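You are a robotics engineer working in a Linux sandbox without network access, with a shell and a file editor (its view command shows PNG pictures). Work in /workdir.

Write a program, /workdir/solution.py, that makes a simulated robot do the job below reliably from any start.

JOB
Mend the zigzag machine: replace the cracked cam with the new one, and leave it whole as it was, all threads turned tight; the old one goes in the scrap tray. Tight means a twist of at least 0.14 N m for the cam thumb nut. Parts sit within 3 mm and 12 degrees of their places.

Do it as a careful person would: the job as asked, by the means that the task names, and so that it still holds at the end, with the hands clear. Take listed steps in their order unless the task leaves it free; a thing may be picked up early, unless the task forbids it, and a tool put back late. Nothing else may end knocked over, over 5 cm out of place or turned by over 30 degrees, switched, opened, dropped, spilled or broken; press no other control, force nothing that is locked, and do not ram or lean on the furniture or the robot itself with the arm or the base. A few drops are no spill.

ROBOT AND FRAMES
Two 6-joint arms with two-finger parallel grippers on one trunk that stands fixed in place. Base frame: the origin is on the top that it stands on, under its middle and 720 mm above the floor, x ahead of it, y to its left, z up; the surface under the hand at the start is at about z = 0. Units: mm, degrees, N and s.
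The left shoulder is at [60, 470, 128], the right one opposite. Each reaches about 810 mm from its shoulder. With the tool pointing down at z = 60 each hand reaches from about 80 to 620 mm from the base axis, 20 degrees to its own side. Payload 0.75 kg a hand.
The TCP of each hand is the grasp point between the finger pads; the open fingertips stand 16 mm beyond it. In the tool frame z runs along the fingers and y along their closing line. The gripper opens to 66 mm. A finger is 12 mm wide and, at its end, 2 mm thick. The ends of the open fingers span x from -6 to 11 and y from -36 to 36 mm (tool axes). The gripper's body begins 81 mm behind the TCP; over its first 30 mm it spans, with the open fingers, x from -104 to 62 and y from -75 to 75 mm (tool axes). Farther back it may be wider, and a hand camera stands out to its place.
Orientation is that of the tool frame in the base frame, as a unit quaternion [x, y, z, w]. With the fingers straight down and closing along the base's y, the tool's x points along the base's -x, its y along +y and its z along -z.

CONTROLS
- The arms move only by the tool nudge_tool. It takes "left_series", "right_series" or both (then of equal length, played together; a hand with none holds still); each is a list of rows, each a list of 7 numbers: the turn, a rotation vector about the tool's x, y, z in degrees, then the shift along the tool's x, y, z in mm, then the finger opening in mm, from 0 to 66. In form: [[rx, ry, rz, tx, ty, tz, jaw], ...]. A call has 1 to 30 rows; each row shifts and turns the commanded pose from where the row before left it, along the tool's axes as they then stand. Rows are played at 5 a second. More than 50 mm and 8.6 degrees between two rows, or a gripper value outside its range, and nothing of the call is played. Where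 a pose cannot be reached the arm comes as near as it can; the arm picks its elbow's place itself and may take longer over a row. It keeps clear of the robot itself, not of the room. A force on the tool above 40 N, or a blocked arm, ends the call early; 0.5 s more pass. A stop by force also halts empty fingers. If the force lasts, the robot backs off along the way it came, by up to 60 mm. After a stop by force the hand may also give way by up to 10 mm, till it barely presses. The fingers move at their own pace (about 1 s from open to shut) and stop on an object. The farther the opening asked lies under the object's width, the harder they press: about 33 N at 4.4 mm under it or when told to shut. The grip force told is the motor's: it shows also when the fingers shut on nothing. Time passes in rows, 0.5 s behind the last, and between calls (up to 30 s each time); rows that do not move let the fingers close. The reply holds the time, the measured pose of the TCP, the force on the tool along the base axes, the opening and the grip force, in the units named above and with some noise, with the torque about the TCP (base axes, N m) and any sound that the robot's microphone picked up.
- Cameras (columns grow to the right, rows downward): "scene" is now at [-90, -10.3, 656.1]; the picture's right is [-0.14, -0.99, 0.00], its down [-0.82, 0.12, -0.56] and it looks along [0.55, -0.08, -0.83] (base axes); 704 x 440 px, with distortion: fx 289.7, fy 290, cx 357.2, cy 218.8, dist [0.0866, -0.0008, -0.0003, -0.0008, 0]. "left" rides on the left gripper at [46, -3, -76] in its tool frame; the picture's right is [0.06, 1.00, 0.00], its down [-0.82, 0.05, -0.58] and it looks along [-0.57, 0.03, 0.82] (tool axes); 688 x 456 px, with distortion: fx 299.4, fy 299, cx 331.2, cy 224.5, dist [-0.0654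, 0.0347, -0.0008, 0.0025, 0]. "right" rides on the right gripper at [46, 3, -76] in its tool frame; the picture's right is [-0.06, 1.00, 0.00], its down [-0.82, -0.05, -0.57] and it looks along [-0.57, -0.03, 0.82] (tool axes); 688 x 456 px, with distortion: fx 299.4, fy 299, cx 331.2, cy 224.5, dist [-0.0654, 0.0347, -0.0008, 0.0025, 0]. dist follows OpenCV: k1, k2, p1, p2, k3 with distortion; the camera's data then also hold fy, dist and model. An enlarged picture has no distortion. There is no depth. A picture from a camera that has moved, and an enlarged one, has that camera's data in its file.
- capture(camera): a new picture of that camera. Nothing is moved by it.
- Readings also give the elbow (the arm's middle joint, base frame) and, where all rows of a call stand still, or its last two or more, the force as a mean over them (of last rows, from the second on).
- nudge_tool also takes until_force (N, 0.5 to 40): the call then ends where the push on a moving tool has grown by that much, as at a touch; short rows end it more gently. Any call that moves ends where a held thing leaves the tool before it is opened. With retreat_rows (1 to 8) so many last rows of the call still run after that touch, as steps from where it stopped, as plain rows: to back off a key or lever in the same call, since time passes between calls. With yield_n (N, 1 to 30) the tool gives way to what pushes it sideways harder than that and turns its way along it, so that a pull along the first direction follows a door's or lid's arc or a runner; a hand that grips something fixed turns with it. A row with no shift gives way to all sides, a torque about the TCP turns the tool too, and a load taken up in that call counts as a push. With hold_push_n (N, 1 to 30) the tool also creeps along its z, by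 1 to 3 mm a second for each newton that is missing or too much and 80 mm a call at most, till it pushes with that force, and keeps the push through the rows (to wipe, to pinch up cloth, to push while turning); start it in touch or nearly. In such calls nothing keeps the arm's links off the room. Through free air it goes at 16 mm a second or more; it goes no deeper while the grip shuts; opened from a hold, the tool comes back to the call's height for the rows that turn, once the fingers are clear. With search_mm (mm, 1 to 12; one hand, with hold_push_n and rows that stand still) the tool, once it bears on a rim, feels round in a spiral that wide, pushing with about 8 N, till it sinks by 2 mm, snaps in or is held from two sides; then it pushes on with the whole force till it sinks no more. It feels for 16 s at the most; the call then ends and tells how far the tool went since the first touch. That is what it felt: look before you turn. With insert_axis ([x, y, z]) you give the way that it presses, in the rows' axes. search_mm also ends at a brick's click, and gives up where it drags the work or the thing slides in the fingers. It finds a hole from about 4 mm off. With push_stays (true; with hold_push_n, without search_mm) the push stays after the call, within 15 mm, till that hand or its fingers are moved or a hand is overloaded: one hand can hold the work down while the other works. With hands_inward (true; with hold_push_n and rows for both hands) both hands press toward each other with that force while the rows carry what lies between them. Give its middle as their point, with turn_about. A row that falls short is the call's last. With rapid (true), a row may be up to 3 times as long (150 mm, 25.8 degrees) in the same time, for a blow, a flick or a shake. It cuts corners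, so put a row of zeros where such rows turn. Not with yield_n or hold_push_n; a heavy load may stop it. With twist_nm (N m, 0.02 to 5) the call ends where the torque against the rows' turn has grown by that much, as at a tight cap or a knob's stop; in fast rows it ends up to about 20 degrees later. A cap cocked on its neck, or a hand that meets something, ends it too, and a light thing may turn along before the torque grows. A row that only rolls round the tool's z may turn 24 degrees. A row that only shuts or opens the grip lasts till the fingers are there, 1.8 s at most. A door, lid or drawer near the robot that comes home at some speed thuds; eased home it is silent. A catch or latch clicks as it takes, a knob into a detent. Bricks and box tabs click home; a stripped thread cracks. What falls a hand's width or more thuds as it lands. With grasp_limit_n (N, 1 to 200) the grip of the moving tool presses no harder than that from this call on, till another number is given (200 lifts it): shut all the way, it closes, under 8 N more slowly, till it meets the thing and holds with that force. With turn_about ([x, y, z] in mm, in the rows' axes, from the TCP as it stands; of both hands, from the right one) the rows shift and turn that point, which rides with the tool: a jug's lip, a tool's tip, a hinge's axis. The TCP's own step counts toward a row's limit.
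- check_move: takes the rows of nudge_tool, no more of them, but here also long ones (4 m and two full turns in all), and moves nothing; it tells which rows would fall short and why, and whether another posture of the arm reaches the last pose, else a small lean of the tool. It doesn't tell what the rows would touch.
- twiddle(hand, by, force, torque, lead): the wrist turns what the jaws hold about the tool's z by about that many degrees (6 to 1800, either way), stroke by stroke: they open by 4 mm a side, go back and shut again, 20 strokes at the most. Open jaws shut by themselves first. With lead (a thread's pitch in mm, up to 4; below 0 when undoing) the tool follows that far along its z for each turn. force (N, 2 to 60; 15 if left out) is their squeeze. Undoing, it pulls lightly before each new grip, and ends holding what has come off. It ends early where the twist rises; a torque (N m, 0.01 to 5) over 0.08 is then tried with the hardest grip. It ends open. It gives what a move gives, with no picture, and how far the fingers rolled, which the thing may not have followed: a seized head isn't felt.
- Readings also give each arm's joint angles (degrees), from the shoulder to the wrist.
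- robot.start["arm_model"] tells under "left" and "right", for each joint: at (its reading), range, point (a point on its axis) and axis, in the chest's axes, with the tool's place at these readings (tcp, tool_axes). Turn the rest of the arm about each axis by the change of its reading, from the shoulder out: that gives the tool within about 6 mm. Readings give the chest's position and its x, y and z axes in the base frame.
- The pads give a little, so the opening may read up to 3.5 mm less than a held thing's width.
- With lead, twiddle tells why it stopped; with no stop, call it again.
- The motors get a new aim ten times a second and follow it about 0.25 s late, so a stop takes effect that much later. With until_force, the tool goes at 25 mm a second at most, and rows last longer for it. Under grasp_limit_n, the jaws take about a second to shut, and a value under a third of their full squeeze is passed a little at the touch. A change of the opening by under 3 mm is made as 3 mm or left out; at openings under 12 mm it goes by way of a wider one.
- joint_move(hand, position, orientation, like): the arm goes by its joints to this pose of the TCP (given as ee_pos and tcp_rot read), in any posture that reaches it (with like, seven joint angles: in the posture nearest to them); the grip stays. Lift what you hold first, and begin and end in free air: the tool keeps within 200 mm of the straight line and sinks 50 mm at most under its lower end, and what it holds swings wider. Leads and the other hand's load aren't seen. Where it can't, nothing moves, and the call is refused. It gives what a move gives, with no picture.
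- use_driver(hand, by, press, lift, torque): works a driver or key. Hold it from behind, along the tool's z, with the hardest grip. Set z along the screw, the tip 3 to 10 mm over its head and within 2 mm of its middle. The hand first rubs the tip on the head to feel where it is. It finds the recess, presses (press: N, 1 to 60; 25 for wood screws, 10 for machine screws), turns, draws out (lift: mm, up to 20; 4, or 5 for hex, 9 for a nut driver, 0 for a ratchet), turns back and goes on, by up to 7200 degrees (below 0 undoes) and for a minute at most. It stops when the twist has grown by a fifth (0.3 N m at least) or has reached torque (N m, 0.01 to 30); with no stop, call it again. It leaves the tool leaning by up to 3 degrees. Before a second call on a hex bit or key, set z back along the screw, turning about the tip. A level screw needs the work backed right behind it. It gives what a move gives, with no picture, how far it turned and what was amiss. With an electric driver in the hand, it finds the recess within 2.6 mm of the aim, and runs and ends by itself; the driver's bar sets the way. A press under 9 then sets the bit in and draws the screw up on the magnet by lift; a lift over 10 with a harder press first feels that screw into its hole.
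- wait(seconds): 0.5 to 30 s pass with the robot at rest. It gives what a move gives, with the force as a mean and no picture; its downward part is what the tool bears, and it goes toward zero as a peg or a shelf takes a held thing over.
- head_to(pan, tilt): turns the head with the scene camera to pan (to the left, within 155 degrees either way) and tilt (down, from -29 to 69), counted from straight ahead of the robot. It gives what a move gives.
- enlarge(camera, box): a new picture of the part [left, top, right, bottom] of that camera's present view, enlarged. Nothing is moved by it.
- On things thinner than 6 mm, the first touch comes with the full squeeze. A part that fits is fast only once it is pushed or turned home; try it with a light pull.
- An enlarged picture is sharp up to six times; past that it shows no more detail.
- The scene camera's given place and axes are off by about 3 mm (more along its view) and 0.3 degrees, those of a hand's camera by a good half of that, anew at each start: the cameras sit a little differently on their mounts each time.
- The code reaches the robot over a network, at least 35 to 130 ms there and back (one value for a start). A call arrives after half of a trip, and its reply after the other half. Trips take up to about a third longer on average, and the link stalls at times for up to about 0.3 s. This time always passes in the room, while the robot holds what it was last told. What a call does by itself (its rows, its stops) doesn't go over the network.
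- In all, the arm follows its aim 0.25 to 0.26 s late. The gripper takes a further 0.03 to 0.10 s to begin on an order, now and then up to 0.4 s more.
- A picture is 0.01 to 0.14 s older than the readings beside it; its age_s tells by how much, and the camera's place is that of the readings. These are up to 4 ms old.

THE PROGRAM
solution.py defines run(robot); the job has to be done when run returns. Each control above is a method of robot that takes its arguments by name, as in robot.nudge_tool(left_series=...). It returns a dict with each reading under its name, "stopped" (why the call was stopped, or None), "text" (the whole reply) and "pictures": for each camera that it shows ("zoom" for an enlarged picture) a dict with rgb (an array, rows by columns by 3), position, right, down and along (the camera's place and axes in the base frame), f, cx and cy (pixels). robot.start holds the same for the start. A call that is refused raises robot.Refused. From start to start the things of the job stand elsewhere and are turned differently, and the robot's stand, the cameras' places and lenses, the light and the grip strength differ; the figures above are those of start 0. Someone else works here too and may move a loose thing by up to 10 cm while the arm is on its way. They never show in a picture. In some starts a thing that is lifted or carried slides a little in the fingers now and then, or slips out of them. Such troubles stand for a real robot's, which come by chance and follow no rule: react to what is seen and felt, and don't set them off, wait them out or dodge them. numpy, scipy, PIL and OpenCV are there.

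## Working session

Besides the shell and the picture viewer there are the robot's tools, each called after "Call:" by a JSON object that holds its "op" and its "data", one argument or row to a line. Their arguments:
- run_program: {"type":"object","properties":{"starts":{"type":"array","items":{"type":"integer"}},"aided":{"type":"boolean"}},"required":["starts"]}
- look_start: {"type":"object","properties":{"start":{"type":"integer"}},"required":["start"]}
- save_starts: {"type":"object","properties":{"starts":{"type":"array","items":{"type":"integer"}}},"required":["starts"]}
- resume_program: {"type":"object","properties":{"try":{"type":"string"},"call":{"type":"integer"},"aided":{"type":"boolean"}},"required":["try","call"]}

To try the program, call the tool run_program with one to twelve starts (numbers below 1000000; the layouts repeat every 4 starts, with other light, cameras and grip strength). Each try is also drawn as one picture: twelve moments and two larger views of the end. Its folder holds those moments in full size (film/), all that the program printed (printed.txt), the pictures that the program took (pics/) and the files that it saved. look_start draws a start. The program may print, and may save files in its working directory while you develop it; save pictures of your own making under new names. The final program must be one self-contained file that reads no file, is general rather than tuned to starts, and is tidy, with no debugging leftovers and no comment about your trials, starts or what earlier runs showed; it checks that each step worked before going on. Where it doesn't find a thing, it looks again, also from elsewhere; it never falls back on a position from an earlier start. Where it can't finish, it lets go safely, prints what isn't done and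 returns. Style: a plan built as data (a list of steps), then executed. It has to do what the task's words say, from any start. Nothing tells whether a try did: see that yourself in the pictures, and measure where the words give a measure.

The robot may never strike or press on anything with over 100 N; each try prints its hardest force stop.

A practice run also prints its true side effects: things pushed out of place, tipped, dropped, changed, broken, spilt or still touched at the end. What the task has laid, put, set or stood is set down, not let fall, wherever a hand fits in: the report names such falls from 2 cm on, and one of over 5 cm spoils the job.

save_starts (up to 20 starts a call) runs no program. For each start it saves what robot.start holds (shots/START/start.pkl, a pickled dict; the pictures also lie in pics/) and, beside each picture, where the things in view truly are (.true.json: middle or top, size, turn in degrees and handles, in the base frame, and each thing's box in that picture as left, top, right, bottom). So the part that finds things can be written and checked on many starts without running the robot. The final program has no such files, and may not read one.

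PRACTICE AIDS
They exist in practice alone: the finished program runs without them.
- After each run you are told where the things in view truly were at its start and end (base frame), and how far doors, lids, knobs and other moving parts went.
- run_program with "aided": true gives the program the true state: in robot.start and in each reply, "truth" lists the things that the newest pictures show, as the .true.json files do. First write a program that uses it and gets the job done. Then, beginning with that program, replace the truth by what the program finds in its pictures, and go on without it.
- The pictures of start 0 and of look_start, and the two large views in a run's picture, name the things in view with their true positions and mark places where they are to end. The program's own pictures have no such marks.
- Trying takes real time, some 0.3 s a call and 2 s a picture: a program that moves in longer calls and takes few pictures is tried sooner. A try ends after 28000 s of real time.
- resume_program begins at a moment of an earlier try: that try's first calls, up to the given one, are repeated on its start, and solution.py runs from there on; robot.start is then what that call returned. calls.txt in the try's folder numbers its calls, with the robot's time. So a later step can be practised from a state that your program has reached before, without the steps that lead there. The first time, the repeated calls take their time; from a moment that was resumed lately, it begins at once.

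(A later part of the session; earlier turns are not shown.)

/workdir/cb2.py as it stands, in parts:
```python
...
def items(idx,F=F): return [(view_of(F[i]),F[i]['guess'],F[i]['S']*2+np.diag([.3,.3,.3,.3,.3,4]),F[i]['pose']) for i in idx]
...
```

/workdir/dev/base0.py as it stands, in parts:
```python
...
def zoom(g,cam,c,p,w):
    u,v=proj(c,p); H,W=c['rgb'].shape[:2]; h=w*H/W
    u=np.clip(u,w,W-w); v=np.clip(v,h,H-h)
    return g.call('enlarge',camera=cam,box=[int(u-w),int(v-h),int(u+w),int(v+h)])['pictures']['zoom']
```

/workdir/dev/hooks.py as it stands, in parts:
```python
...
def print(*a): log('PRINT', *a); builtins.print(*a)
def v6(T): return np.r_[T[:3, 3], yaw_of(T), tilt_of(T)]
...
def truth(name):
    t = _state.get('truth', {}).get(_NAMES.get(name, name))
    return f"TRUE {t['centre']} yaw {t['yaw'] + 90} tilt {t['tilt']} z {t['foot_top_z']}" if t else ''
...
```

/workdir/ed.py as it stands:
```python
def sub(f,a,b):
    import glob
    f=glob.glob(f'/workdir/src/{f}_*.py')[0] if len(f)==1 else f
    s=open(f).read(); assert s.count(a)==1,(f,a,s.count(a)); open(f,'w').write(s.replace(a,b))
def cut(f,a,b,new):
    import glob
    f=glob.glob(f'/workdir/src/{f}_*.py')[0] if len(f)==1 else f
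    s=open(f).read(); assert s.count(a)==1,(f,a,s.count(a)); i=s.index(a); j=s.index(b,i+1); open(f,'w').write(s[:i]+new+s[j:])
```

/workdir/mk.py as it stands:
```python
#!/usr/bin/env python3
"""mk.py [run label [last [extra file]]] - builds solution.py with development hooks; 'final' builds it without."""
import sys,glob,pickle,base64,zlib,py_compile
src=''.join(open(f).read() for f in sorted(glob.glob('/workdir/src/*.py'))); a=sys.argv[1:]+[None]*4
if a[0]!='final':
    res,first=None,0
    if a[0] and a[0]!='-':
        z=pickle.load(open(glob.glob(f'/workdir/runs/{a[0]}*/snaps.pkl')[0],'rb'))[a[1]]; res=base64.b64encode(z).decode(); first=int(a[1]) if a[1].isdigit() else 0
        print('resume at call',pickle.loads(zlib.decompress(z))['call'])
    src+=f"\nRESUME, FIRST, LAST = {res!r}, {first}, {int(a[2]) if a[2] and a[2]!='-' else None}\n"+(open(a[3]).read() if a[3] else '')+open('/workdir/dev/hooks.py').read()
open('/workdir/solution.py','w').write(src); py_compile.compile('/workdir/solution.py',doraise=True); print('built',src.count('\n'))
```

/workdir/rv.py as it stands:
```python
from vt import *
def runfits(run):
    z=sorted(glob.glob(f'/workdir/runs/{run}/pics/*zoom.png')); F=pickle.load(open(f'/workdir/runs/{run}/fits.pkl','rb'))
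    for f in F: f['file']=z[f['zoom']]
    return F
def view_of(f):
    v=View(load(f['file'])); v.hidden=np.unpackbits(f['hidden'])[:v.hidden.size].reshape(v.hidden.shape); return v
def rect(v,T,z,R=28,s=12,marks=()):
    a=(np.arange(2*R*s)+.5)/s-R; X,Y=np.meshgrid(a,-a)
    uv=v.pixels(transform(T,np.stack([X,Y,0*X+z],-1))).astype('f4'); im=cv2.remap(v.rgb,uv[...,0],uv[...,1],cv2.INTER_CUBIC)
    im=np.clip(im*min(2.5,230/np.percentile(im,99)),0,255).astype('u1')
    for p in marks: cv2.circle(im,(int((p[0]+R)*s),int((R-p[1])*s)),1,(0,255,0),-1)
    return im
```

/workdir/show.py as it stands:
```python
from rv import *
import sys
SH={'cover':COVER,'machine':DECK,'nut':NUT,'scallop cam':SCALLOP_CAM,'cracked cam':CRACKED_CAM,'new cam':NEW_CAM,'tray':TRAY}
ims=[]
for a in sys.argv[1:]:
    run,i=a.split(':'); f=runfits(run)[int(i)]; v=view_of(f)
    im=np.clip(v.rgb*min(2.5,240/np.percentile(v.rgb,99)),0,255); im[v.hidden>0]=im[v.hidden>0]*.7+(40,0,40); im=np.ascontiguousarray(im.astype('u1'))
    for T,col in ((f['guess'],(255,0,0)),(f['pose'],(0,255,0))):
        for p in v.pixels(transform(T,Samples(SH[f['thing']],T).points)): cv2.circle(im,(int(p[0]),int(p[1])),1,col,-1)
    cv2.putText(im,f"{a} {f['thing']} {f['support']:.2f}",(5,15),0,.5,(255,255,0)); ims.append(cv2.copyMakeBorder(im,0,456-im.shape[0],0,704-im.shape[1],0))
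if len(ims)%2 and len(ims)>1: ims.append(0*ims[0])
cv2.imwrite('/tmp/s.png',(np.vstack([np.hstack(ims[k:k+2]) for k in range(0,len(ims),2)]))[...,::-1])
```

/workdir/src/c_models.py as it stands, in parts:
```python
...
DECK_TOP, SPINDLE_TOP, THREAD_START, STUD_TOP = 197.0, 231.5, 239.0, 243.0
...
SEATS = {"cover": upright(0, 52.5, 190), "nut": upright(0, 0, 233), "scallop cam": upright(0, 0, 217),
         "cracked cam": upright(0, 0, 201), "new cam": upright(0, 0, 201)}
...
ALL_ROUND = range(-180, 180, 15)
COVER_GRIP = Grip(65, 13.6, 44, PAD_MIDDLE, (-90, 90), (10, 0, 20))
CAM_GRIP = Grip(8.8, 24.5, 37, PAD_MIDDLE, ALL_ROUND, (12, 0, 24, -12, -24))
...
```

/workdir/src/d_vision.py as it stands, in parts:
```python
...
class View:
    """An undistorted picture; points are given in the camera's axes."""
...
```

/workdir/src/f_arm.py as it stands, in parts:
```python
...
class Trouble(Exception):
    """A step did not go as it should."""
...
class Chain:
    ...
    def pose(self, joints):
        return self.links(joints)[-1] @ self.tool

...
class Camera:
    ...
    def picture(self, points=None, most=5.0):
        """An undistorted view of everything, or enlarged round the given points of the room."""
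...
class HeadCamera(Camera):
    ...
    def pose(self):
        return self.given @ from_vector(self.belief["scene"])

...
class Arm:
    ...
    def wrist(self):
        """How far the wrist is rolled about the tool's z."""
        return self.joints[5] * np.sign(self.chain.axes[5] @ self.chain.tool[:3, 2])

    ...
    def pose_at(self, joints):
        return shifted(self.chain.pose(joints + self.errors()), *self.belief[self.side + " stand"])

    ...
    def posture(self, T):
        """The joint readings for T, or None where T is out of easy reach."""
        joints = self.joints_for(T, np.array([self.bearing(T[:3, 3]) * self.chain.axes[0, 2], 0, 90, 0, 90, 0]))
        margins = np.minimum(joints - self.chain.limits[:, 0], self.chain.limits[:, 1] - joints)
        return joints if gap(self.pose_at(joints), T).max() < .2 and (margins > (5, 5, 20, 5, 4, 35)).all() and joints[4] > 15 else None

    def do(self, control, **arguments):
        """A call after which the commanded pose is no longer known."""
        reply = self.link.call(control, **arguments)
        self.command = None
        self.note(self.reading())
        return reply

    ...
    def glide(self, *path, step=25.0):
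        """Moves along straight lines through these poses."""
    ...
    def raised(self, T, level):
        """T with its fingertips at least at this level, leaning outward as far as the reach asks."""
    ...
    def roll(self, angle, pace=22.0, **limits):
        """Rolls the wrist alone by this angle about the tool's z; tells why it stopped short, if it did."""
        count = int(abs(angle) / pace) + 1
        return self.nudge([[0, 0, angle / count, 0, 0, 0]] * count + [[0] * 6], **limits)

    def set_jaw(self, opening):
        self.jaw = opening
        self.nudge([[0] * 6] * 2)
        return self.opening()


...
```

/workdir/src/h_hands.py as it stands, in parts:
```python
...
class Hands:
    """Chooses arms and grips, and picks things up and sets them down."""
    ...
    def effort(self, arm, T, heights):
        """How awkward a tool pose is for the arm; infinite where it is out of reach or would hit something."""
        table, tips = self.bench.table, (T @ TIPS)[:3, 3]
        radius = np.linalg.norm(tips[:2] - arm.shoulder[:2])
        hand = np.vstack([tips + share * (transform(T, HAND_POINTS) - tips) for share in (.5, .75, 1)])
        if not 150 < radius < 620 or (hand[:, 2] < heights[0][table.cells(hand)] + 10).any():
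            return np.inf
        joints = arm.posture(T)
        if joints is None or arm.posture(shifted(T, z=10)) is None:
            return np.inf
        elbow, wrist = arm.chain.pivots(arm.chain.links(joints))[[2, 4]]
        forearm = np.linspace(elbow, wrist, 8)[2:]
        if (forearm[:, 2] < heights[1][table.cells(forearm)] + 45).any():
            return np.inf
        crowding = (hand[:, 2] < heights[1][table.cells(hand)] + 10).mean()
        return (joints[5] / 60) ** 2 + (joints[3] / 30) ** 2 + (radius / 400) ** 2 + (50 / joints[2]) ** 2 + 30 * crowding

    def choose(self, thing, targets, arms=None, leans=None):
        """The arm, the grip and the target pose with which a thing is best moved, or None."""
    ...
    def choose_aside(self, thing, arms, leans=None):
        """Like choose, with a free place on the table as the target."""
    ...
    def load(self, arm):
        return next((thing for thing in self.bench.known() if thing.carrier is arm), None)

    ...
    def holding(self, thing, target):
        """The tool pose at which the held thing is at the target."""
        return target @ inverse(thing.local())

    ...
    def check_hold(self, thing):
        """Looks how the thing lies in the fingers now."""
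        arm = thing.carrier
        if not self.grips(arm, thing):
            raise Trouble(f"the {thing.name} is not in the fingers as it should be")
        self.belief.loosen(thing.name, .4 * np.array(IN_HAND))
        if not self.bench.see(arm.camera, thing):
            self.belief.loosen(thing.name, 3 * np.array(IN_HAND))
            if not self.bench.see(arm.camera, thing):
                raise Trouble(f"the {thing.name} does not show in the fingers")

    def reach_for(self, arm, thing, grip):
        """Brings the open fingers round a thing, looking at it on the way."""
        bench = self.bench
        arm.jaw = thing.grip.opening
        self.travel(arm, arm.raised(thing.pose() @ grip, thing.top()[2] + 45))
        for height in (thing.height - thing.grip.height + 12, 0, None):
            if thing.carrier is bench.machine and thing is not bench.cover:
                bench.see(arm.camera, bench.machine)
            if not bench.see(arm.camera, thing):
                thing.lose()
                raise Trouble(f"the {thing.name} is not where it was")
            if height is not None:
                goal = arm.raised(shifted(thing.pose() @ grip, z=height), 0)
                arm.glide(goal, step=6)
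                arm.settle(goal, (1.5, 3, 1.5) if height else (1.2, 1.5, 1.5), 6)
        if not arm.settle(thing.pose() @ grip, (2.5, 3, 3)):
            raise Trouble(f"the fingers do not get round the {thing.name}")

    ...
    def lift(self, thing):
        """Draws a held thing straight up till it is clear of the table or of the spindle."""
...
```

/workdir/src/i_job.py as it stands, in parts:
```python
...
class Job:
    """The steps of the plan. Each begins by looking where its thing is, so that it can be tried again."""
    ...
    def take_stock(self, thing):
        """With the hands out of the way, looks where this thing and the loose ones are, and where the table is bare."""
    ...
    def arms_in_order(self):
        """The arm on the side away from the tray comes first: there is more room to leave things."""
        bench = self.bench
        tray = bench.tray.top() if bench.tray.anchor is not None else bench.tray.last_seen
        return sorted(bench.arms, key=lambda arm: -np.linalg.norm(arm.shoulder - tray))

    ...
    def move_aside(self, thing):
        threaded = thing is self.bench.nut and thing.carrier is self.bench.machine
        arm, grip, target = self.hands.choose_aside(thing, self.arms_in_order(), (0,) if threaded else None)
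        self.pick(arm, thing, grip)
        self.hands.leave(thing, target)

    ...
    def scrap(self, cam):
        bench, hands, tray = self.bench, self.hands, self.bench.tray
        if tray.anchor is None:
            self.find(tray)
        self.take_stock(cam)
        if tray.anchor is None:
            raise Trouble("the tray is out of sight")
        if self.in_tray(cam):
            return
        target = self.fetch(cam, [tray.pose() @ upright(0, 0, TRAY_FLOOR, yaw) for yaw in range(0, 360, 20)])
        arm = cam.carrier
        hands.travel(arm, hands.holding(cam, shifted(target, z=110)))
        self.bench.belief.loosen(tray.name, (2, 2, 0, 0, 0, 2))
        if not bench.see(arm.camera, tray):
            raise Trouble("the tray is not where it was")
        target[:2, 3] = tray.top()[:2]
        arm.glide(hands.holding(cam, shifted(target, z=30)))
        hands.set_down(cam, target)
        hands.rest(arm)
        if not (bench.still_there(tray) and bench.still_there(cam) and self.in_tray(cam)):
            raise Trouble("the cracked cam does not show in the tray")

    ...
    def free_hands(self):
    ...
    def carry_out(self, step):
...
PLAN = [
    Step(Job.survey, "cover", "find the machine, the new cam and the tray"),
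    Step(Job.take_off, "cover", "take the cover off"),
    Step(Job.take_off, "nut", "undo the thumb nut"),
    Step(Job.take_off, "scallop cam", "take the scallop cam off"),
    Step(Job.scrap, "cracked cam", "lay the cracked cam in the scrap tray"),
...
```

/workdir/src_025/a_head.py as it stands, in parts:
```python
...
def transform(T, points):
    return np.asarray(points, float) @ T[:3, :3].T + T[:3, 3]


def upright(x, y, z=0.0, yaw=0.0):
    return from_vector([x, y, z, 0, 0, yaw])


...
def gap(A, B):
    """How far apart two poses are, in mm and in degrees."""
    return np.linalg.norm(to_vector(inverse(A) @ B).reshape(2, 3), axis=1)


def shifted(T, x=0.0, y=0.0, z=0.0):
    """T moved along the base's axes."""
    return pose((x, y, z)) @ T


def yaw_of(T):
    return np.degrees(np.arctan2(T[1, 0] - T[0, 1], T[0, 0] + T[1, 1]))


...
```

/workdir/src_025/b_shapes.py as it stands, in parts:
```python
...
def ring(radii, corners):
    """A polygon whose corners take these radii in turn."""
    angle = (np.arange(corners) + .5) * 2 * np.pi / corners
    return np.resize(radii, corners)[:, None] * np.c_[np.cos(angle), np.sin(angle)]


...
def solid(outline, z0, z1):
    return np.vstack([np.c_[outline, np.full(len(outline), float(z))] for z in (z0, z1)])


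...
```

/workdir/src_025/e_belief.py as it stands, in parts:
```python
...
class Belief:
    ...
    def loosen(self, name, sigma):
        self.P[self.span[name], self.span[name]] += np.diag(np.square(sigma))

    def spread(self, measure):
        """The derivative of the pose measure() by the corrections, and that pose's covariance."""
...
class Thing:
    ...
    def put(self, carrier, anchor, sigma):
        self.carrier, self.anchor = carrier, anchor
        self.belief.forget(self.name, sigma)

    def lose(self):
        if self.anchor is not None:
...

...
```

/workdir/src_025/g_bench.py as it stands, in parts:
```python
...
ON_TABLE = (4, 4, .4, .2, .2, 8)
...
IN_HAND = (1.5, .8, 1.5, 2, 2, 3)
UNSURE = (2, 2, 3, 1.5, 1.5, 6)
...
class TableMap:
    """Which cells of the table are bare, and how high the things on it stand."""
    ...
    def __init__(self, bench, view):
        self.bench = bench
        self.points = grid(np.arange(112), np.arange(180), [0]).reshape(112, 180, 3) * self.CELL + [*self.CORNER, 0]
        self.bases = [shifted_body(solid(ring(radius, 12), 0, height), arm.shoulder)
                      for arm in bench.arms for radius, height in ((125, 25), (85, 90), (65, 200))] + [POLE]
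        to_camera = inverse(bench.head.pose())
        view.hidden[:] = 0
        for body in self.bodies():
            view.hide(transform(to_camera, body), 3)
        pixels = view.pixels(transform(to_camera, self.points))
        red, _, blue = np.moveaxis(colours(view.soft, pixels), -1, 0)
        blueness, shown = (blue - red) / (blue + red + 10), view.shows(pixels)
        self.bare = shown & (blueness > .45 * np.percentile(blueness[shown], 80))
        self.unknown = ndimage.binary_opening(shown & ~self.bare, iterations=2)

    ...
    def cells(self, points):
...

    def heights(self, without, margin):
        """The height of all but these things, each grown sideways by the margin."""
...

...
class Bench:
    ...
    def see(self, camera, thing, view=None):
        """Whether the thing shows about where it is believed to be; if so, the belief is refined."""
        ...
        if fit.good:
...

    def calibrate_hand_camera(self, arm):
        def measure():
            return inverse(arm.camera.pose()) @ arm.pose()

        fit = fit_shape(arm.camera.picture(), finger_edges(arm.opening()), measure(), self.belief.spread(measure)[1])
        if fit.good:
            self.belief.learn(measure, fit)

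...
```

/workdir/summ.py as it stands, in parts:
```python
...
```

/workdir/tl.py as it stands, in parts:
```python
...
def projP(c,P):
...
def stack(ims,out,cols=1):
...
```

```bash
cd /workdir; python3 summ.py 027 | grep -v "BAD 0" | cut -c1-150; for s in 35 42 44; do echo "== $s"; grep -B3 -m1 "is not where it was" runs/027_start$s/log.txt | cut -c1-220; done; grep -B2 -A3 -m1 "new cam by left: BAD" runs/027_start38/log.txt | cut -c1-220; grep "new cam by scene" runs/027_start38/log.txt | tail -2 | cut -c1-220
```

```text
027_start34 [487] BAD 2 wiggles 1 twist ['0.21'] DONE
027_start35 [508] BAD 2 wiggles 0 twist ['0.22'] DONE
      [ 27] PRINT take the cover off: the cover is not where it was
027_start38 [265] BAD 3 wiggles 0 twist [] *** NOT DONE
      [228] PRINT fit the new cam: the new cam is not where it was
      [241] PRINT fit the new cam: no hand can bring the new cam to a free place
      [249] PRINT fit the new cam: no hand can bring the new cam to a free place
      [257] PRINT fit the new cam: no hand can bring the new cam to a free place
      [265] PRINT fit the new cam: no hand can bring the new cam to a free place
      [265] PRINT Not done: fit the new cam; put the scallop cam back; screw the thumb nut on tight; put the cover back; see that the cracked cam stil
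027_start42 [548] BAD 1 wiggles 1 twist ['0.27'] DONE
      [190] PRINT lay the cracked cam in the scrap tray: the cracked cam is not where it was
027_start44 [509] BAD 3 wiggles 2 twist ['0.22'] DONE
      [266] PRINT put the scallop cam back: the scallop cam is not where it was
== 35
[ 25]   see#9 cover by left: ok  sup 0.83 n 47 sh [0.97 0.42] step [-0.8  0.1 -0.1 -0.1 -0.2 -0.3] m2 1.8 -> [198.9  48.3 189.9] yaw -0.5 tilt 0.1 TRUE [195.0, 57.0, 230.0] yaw 0.0 tilt 0 z [190.0, 270.0]
[ 26]   l glide t=37 tips [199.1  45.2 255.8] miss [ 0.2 -0.   0.4] [-0.2 -0.1  0. ] q [ 69  10  69   5  91 -17] F [4.4, -12.2, 6.0] jaw 43.9/0.1
[ 27]   see#10 cover by left: BAD sup 0.48 n 27 sh [0.53 0.35] step [-1.   0.7  0.1  0.   0.  -0.1] m2 2.1  TRUE [195.0, 58.0, 230.0] yaw 0.0 tilt 0 z [190.0, 270.0]
[ 27] PRINT take the cover off: the cover is not where it was
== 42
[188]   r trim t=284 tips [196.   10.2 211. ] miss [-0.9 -0.5 -0.1] [-0.4 -0.3 -0. ] q [74 18 66  2 83 -1] F [-1.6, -5.8, -3.6] jaw 37.0/0.2
[189]   see#63 machine by right: ok  sup 0.93 n 45 sh [0.88 0.89 1.  ] step [-0.5  0.9  0.2  0.   0.   0.1] m2 1.4 -> [196.6   8.2  -0.1] yaw 0.3 tilt 0.1 
[190]   see#64 cracked cam by right: BAD sup 0.51 n 18 sh [0.54 0.5  0.44] step [ 0.5 -0.5 -0.   0.  -0.  -0. ] m2 3.4  TRUE [195.0, 5.0, 209.0] yaw 3.0 tilt 0 z [201.0, 217.0]
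[190] PRINT lay the cracked cam in the scrap tray: the cracked cam is not where it was
== 44
[264]   see#97 scallop cam by left: ok  sup 1.00 n 61 sh [1. 1. 1.] step [ 0.6 -1.   2.6 -0.3 -0.3  0.3] m2 1.6 -> [333.8 481.4   0.3] yaw 60.5 tilt 0.1 TRUE [336.0, 482.0, 8.0] yaw 60.0 tilt 0 z [0.0, 16.0]
[265]   l glide t=392 tips [337.9 481.7  31.9] miss [1.  0.2 2.9] [ 0.1 -0.7  0.2] q [  0 -11 140  -6  38  -2] F [0.9, 0.9, 4.0] jaw 36.7/0.1
[266]   see#98 scallop cam by left: BAD sup 0.00 n 0 sh [0. 0. 0.] step [0. 0. 0. 0. 0. 0.] m2 0.0  
[266] PRINT put the scallop cam back: the scallop cam is not where it was
[226]   l glide t=325 tips [165.1 316.5  31.4] miss [ 0.8 -1.9  2.4] [-0.9 -0.2  0. ] q [ 66 -30 156 -11  43  56] F [1.6, 0.1, 4.5] jaw 37.3/0.1
[227]   l trim t=326 tips [165.  318.   31.7] miss [ 0.7 -0.5  2.6] [-0.6 -0.2  0.2] q [ 66 -30 155 -11  44  56] F [2.9, -5.0, -0.2] jaw 37.3/0.1
[228]   see#79 new cam by left: BAD sup 0.00 n 0 sh [0. 0. 0.] step [0. 0. 0. 0. 0. 0.] m2 0.0  TRUE [65.0, 326.0, 8.0] yaw 25.0 tilt 0 z [0.0, 16.0]
[228] PRINT fit the new cam: the new cam is not where it was
[229]   l glide t=333 tips [298.3 468.6 308.1] miss [-1.7 -1.4  1.2] [-0.3 -0.6 -0.1] q [  0 -20  92   1 107   3] F [-5.3, -2.1, -7.0] jaw 37.3/0.0
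[230] === STEP 5 fit the new cam t 333.4 cpu 39
[256]   see#103 new cam by scene: ok  sup 0.95 n 58 sh [0.92 1.   1.  ] step [-0.  -0.   0.1  0.  -0.  -0. ] m2 0.1 -> [ 61.2 325.9   0.2] yaw 24.7 tilt 0.1 TRUE [65.0, 326.0, 8.0] yaw 25.0 tilt 0 z [0.0, 16.0]
[264]   see#110 new cam by scene: ok  sup 0.96 n 59 sh [0.94 1.   1.  ] step [-0.  -0.   0.1  0.  -0.  -0. ] m2 0.1 -> [ 61.2 325.8   0.2] yaw 24.7 tilt 0.1 TRUE [65.0, 326.0, 8.0] yaw 25.0 tilt 0 z [0.0, 16.0]
```

```bash
cd /workdir && python3 - <<'E'
from rv import *
z=sorted(glob.glob('runs/027_start38/pics/*zoom.png')); c=load(z[-1]); print(c['rgb'].shape,c['f'])
im=c['rgb'].copy()
for r,h,col in ((125,25,(255,0,0)),(85,90,(0,255,0)),(65,200,(255,255,0))):
    for p in projP(c,solid(ring(r,48),h,h)+[60,470,0]): cv2.circle(im,(int(p[0]),int(p[1])),0,col,-1)
a=cv2.resize(im[130:440,0:400],None,fx=2.2,fy=2.2,interpolation=cv2.INTER_CUBIC)
m=cv2.imread(sorted(glob.glob('runs/027_start38/map*.png'))[-1])[...,::-1]; m=cv2.copyMakeBorder(m[:,:500],0,a.shape[0]-m.shape[0],0,0,0)
cv2.imwrite('/tmp/s.png',np.hstack([a,m])[...,::-1])
E
```

```text
(442, 704, 3) 288.8
```

View /tmp/s.png

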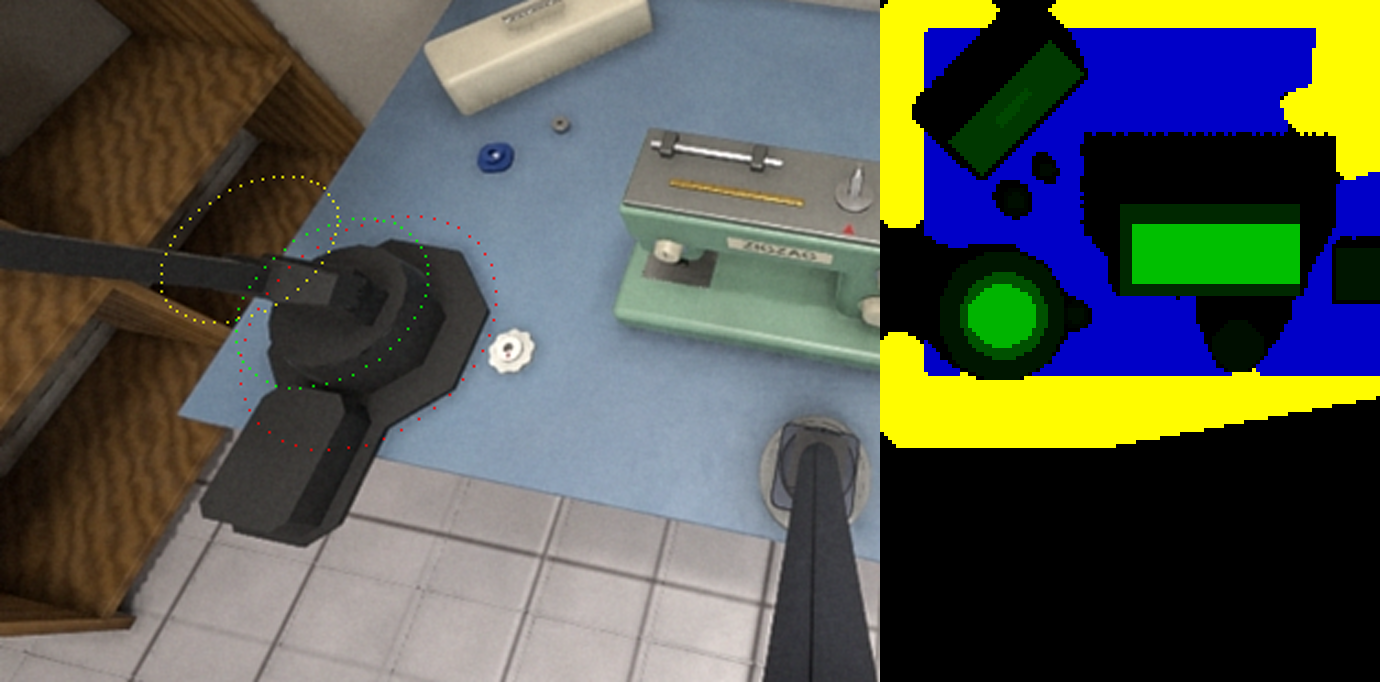

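```bash
cd /workdir && cat > off.py <<'E'
"""offline job from a snapshot"""
import os; os.environ['OMP_NUM_THREADS']='1'; os.environ['OPENBLAS_NUM_THREADS']='1'
from tl import *
import zlib,sys
exec(''.join(open(f).read() for f in sorted(glob.glob('/workdir/src/*.py'))))
def restore(run,label):
    s=pickle.loads(zlib.decompress(pickle.load(open(f'/workdir/runs/{run}/snaps.pkl','rb'))[label]))
    class R: start=s['start']
    job=Job(R); b=job.bench; b.link.readings.update(s['readings']); b.belief.__dict__.update(s['belief']); b.head.given=s['given']
    for a,d in zip(b.arms,s['arms']): a.__dict__.update(d)
    who={None:None,**b.things,**{a.side:a for a in b.arms}}
    for n,d in s['things'].items(): b.things[n].__dict__.update({**d,'carrier':who[d['carrier']]})
    C=pickle.load(open(f'/workdir/runs/{run}/calls.pkl','rb')); Z=sorted(glob.glob(f'/workdir/runs/{run}/pics/*zoom.png')); E=[(i,c[1]) for i,c in enumerate(C) if c[0]=='enlarge']
    k=next(n for n,(i,a) in enumerate(E) if i>=s['call'] and a['camera']=='scene' and a['box'][2]-a['box'][0]>700)
    view=View(load(Z[k])); b.table=TableMap(b,view); return job,view
E
cat > reach.py <<'E'
from off import *
import multiprocessing as mp
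run,label,name=sys.argv[1:4]; job,view=restore(run,label); b=job.bench; th=b.things[name]; T0=th.pose(); x0,y0=T0[:2,3]; print(T0[:3,3],yaw_of(T0))
b.table.unknown&=True
def one(p):
    x,y=p; th.put(None,upright(x,y,0,yaw_of(T0)),ON_TABLE)
    H=b.table.heights([th],0); foot=transform(th.pose(),np.vstack(th.body))
    foot=foot[:,:2]+(foot[:,:2]-foot[:,:2].mean(0))*(-.25 if name!='cover' else -.05)
    if (H[b.table.cells(foot)]>0).any(): return '#'
    seat=SEATS[name]; tg=[b.machine.pose()@shifted(seat,z=(DECK_TOP if name=='cover' else STUD_TOP)-seat[2,3])] if name!='nut' else [b.machine.pose()@upright(0,0,THREAD_START,a) for a in range(0,360,15)]
    c=job.hands.choose(th,tg,leans=(0,) if name=='nut' else None)
    if c: return '.' if c[0].side=='left' else 'r'
    try: job.hands.choose_aside(th,job.arms_in_order()); return 'a'
    except Trouble: return 'X'
xs=np.arange(100,-101,-20); ys=np.arange(100,-101,-20); P=[(x0+x,y0+y) for x in xs for y in ys]; m=[np.hypot(x,y)<104 for x in xs for y in ys]
R=iter(mp.Pool(2).map(one,[p for p,k in zip(P,m) if k])); R=np.array([next(R) if k else ' ' for k in m]).reshape(len(xs),-1)
for x,r in zip(xs,R): print('%4d'%(x0+x),' '.join(r))
E
python3 - <<'E'
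from ed import *
cut('f',"        margins = np.minimum","\n    def do(","""        low, high = self.chain.limits.T
        easy = (joints > low + (5, 5, 20, 5, 120, 35)).all() and (joints < high - (5, 5, 8, 5, 4, 35)).all()
        return joints if easy and gap(self.pose_at(joints), T).max() < .2 else None
""")
E
time python3 reach.py 027_start36 5 "new cam"
```

```text
[167.44 318.12   0.3 ] 25.4031928682417
 267         . . .        
 247     . . . . . . .    
 227   . . . . . . . . #  
 207   . . . . . . . . #  
 187 # # . . . . . . . # #
 167 # # # . . . . . . # #
 147 # # # # . . . . . # #
 127   # # # . . . . . #  
 107   # # # # . . . . #  
  87     # # # . . . .    
  67         # . .        
real	0m7.424s
user	0m13.841s
sys	0m0.080s
```

```bash
cd /workdir && python3 - <<'E'
from rv import *
z=sorted(glob.glob('runs/027_start38/pics/*zoom.png')); c=load(z[-1])
def ortho(z):
    s=2; xs=230-(np.arange(340*s)+.5)/s; ys=640-(np.arange(360*s)+.5)/s; X,Y=np.meshgrid(xs,ys,indexing='ij'); uv=projP(c,np.stack([X,Y,0*X+z],-1)).astype('f4')
    im=np.clip(cv2.remap(c['rgb'],uv[...,0],uv[...,1],cv2.INTER_CUBIC)*1.5,0,255).astype('u1')
    for r in (100,110,120): cv2.circle(im,((640-470)*s,(230-56)*s),r*s,(255,0,0),1)
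    return im
cv2.imwrite('/tmp/s.png',np.hstack([ortho(0),ortho(15)])[...,::-1])
E
```

```text
(no output)
```

View /tmp/s.png

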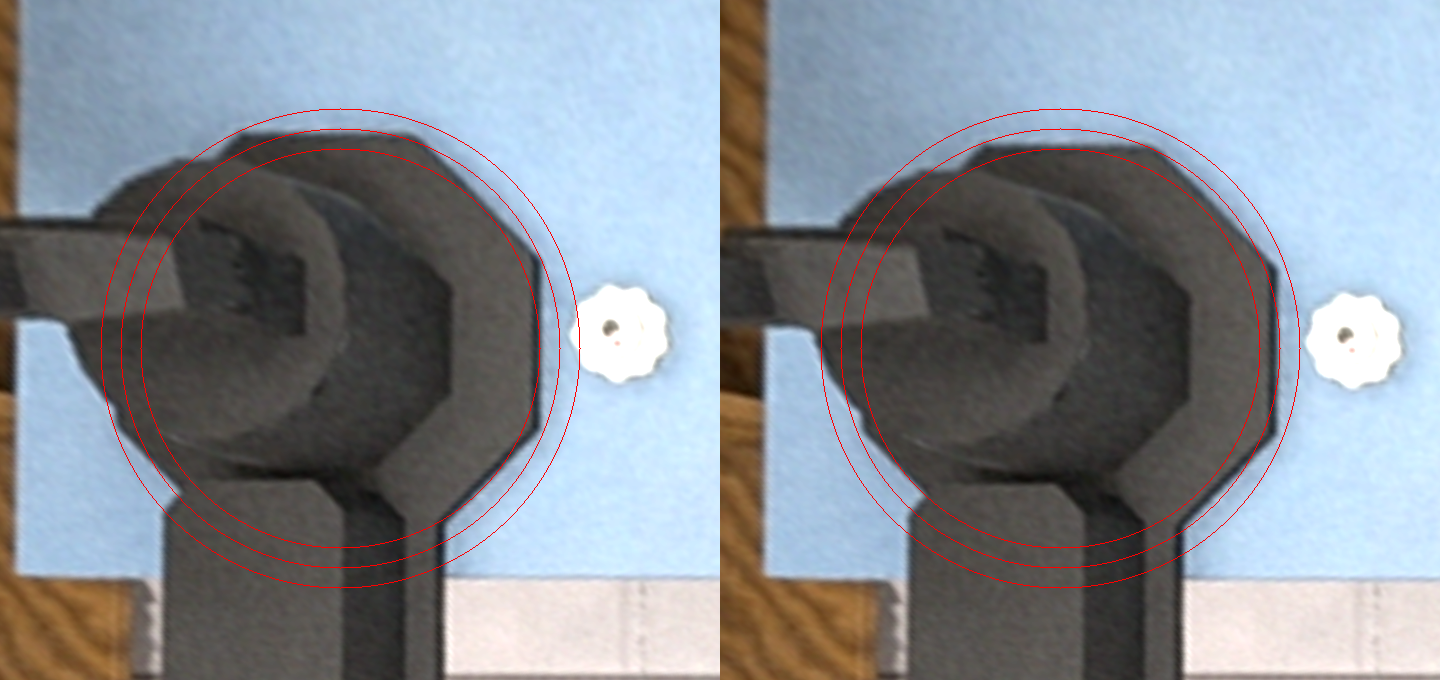

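```bash
cd /workdir && python3 - <<'E'
from ed import *
sub('g',"((125, 25), (85, 90), (65, 200))","((116, 12), (80, 90), (65, 200))")
sub('h',"not 150 < radius < 620","not 120 < radius < 620")
sub('reach.py',"np.arange(100,-101,-20); ys=np.arange(100,-101,-20)","np.arange(100,-101,-12.5); ys=np.arange(100,-101,-12.5)")
sub('reach.py',"(-.25 if","(-.4 if")
E
time python3 reach.py 027_start36 5 "new cam" > /tmp/a; python3 reach.py 027_start36 6 "scallop cam" > /tmp/b;  python3 reach.py 027_start36 7 "nut" > /tmp/c; python3 reach.py 027_start36 8 "cover" > /tmp/d; paste /tmp/a /tmp/b /tmp/c /tmp/d | expand -t 42
```

```text
[167.44 318.12   0.3 ] 25.4031928682417   [335.28 480.4    0.3 ] 80.2520579957639   [365.09 383.7    0.08] 60.09791483504625  [511.57 432.86  -0.42] 30.066962644778194
 267             . . . . .                 435             # # # # #                 465             # X a a a                 611             X X X X #            
 254         . . . . . . . . .             422         # # # # # # . . .             452         # X a a a a . . .             599         X X X X X a # # #        
 242       . . . . . . . . . . .           410       # # # # # # . . . . .           440       # X a a a . . . . . .           586       X X X X a . . # # # #      
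 229     . . . . . . . . . . . . #         397     # # # # # . . . . . . . .         427     X a a a . . . . . . . . .         574     . . . . . . . # # # # # #    
 217   . . . . . . . . . . . . . # #       385   X a # # . . . . . . . . . # #       415   a a a a . . . . . . . . . . .       561   # # . . . . . . # # # # # # #  
 204   . . . . . . . . . . . . . # #       372   a . . . . . . . . . . . . # #       402   a a . . . . . . . . . . . . .       549   # # . . . . . . . # # # # # #  
 192 . . . . . . . . . . . . . . # # #     360 . . . . . . . . . . . . . . # # #     390 a . . . . . . . . . . . . . . . .     536 # # # . . . . . . . . . . . . . .
 179 # . . . . . . . . . . . . . # # #     347 . . . . . . . . . . . . . . # # #     377 . . . . . . . . . . . . . . . . .     524 # # # # . . . . . . . . . . . . .
 167 # # # . . . . . . . . . . . # # #     335 . . . . . . . . . . . . . . . . #     365 . . . . . . . . . . . . . . . . .     511 # # # # . . . . . . . . . . . . .
 154 # # # # . . . . . . . . . . # # #     322 . . . . . . . . . . . . . . . . .     352 . . . . . . . . . . . . . . . . .     499 # # # # . . . . . . . . . . . . .
 142 # # # # # a . . . . . . . . # # #     310 . . . . . . . . . . . . . . . . .     340 . . . . . . . . . . . . . . . . .     486 # # # # . . . . . . . . . . . . .
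 129   # # # # a . . . . . . . . # #       297   . . . . . . . . . . . . . . .       327   . . . . . . . . . . . . . . .       474   # # # . . . . . . . . . . . .  
 117   # # # # # . . . . . . . . # #       285   . . . . . . . . . . . . . . .       315   . . . . . . . . . . . . . . .       461   # # # . . . . . . . . . . . .  
 104     # # # # . . . . . . . . #         272     . . . . . . . . . . . . .         302     . . . . . . . . . . . . .         449     # # . . . . . . . . . . .    
  92       # # # # . . . . . . .           260       . . . . . . . . . . .           290       . . . . . . . . . . .           436       # . . . . . . . . . .      
  79         # # # . . . . . .             247         . . . . . . . . .             277         . . . . . . . . .             424         . . . . . . . . .        
  67             # . . . .                 235             . . . . .                 265             . . . . .                 411             . . . . .            
real	0m20.775s
user	0m39.002s
sys	0m0.089s
```

```bash
cd /workdir && grep BAD runs/027_start34/log.txt runs/027_start35/log.txt | cut -c1-200; python3 show.py 027_start35:10 027_start42:64 $(grep BAD runs/027_start34/log.txt | sed 's/.*see#\([0-9]*\).*/027_start34:\1/')
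```

```text
runs/027_start34/log.txt:[339]   see#121 nut by left: BAD sup 0.42 n 15 sh [0.55 0.25] step [-0.4  0.8 -1.6 -1.1 -0.1  0. ] m2 14.0  TRUE [196.0, 5.0, 256.0] yaw 137.0 tilt 1 z [250.0, 262.0]
runs/027_start34/log.txt:[463]   see#147 cover by left: BAD sup 0.16 n 8 sh [0.   0.53] step [ 0.   0.  -0.1 -0.2  0.1 -0.2] m2 0.2  TRUE [194.0, 58.0, 299.0] yaw 0.0 tilt 1 z [257.0, 341.0]
runs/027_start35/log.txt:[ 27]   see#10 cover by left: BAD sup 0.48 n 27 sh [0.53 0.35] step [-1.   0.7  0.1  0.   0.  -0.1] m2 2.1  TRUE [195.0, 58.0, 230.0] yaw 0.0 tilt 0 z [190.0, 270.0]
runs/027_start35/log.txt:[ 30]   see#11 machine by scene: BAD sup 0.00 n 0 sh [0. 0. 0.] step [-0. -0.  0.  0.  0.  0.] m2 0.0  
```

View /tmp/s.png

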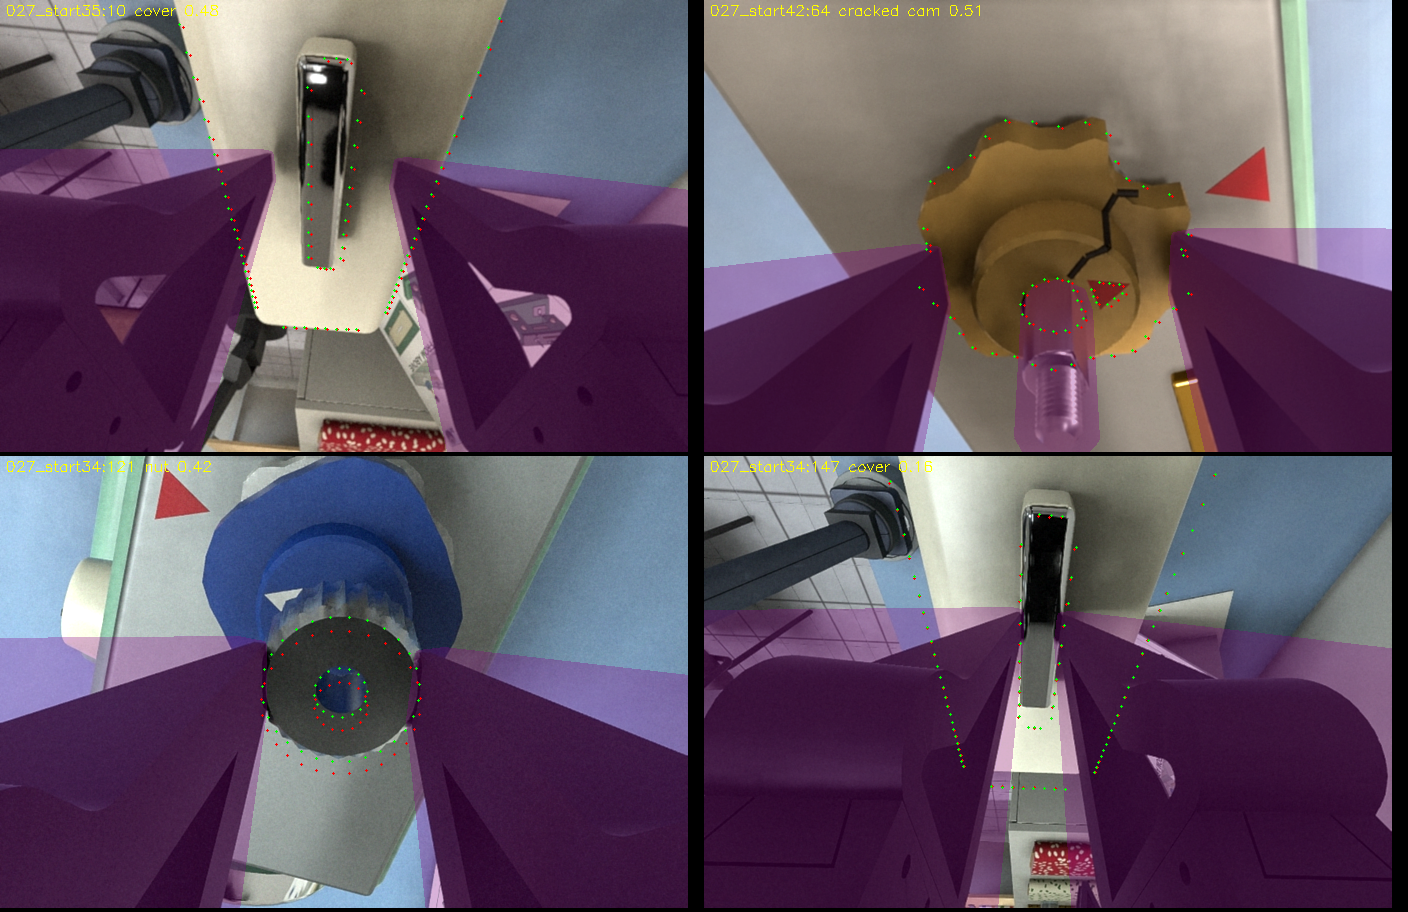

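```bash
cd /workdir && python3 - <<'E'
from ed import *
sub('g',"""    def calibrate_hand_camera(self, arm):""","""    def follow(self, camera, thing, sigma):
        \"\"\"Like see, for a thing that may have shifted: a second look allows for so much more spread.\"\"\"
        if self.see(camera, thing):
            return True
        self.belief.loosen(thing.name, sigma)
        return self.see(camera, thing)

    def calibrate_hand_camera(self, arm):""")
cut('h',"        if not self.bench.see(arm.camera, thing):\n            self.belief.loosen(thing.name, 3","\n    def reach_for","""        if not self.bench.follow(arm.camera, thing, 3 * np.array(IN_HAND)):
            raise Trouble(f"the {thing.name} does not show in the fingers")
""")
sub('h',"""            if not bench.see(arm.camera, thing):
                thing.lose()""","""            if not bench.follow(arm.camera, thing, UNSURE):
                thing.lose()""")
sub('i',"""        if not bench.see(arm.camera, tray):""","""        if not bench.follow(arm.camera, tray, (8, 8, 0, 0, 0, 5)):""")
sub('c',"(-90, 90), (10, 0, 20))","(-90, 90), (10, 0, 20, 30))")
E
cat > dev/drop.py <<'E'

def experiment(robot):
    job = Job(robot); b = job.bench; rnd = np.random.default_rng(int(robot.start['pictures']['scene']['rgb'].sum()))
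    todo = {'nut', 'scallop cam', 'cracked cam'}; lift = Hands.lift
    def dropping(self, thing):
        lift(self, thing)
        if thing.name in todo and thing.pose()[2, 3] > 200:
            todo.discard(thing.name); arm = thing.carrier; d = rnd.uniform(2, 25); a = rnd.uniform(40, 100) * (1 if arm.side == 'left' else -1); z = rnd.uniform(252, 272)
            if abs(arm.wrist()) > 100: arm.roll(-arm.wrist())
            T = thing.pose(); arm.glide(arm.raised(self.holding(thing, shifted(T, d * np.cos(np.radians(a)), d * np.sin(np.radians(a)), z - T[2, 3])), 0))
            arm.set_jaw(45); robot.wait(seconds=2); arm.set_jaw(0)
            raise Trouble(f'DROPPED {thing.name} d {d:.0f} z {z:.0f}')
    Hands.lift = dropping
    for step in PLAN[:2]: job.carry_out(step)
    for step in PLAN[2:5]:
        th = b.things[step.thing]
        try: step.action(job, th)
        except Trouble as e: print(e); job.free_hands()
        b.head.picture(); print('LIES', th.name, truth(th.name))
        try:
            job.take_stock(th); print('FOUND', v6(th.pose()), truth(th.name)); job.move_aside(th); print('MOVED')
        except Trouble as e: print('FAILED', e); job.free_hands()
        if th.anchor is not None and th.carrier is b.machine: break
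E
./mk.py - - - dev/drop.py
```

```text
built 1679
```

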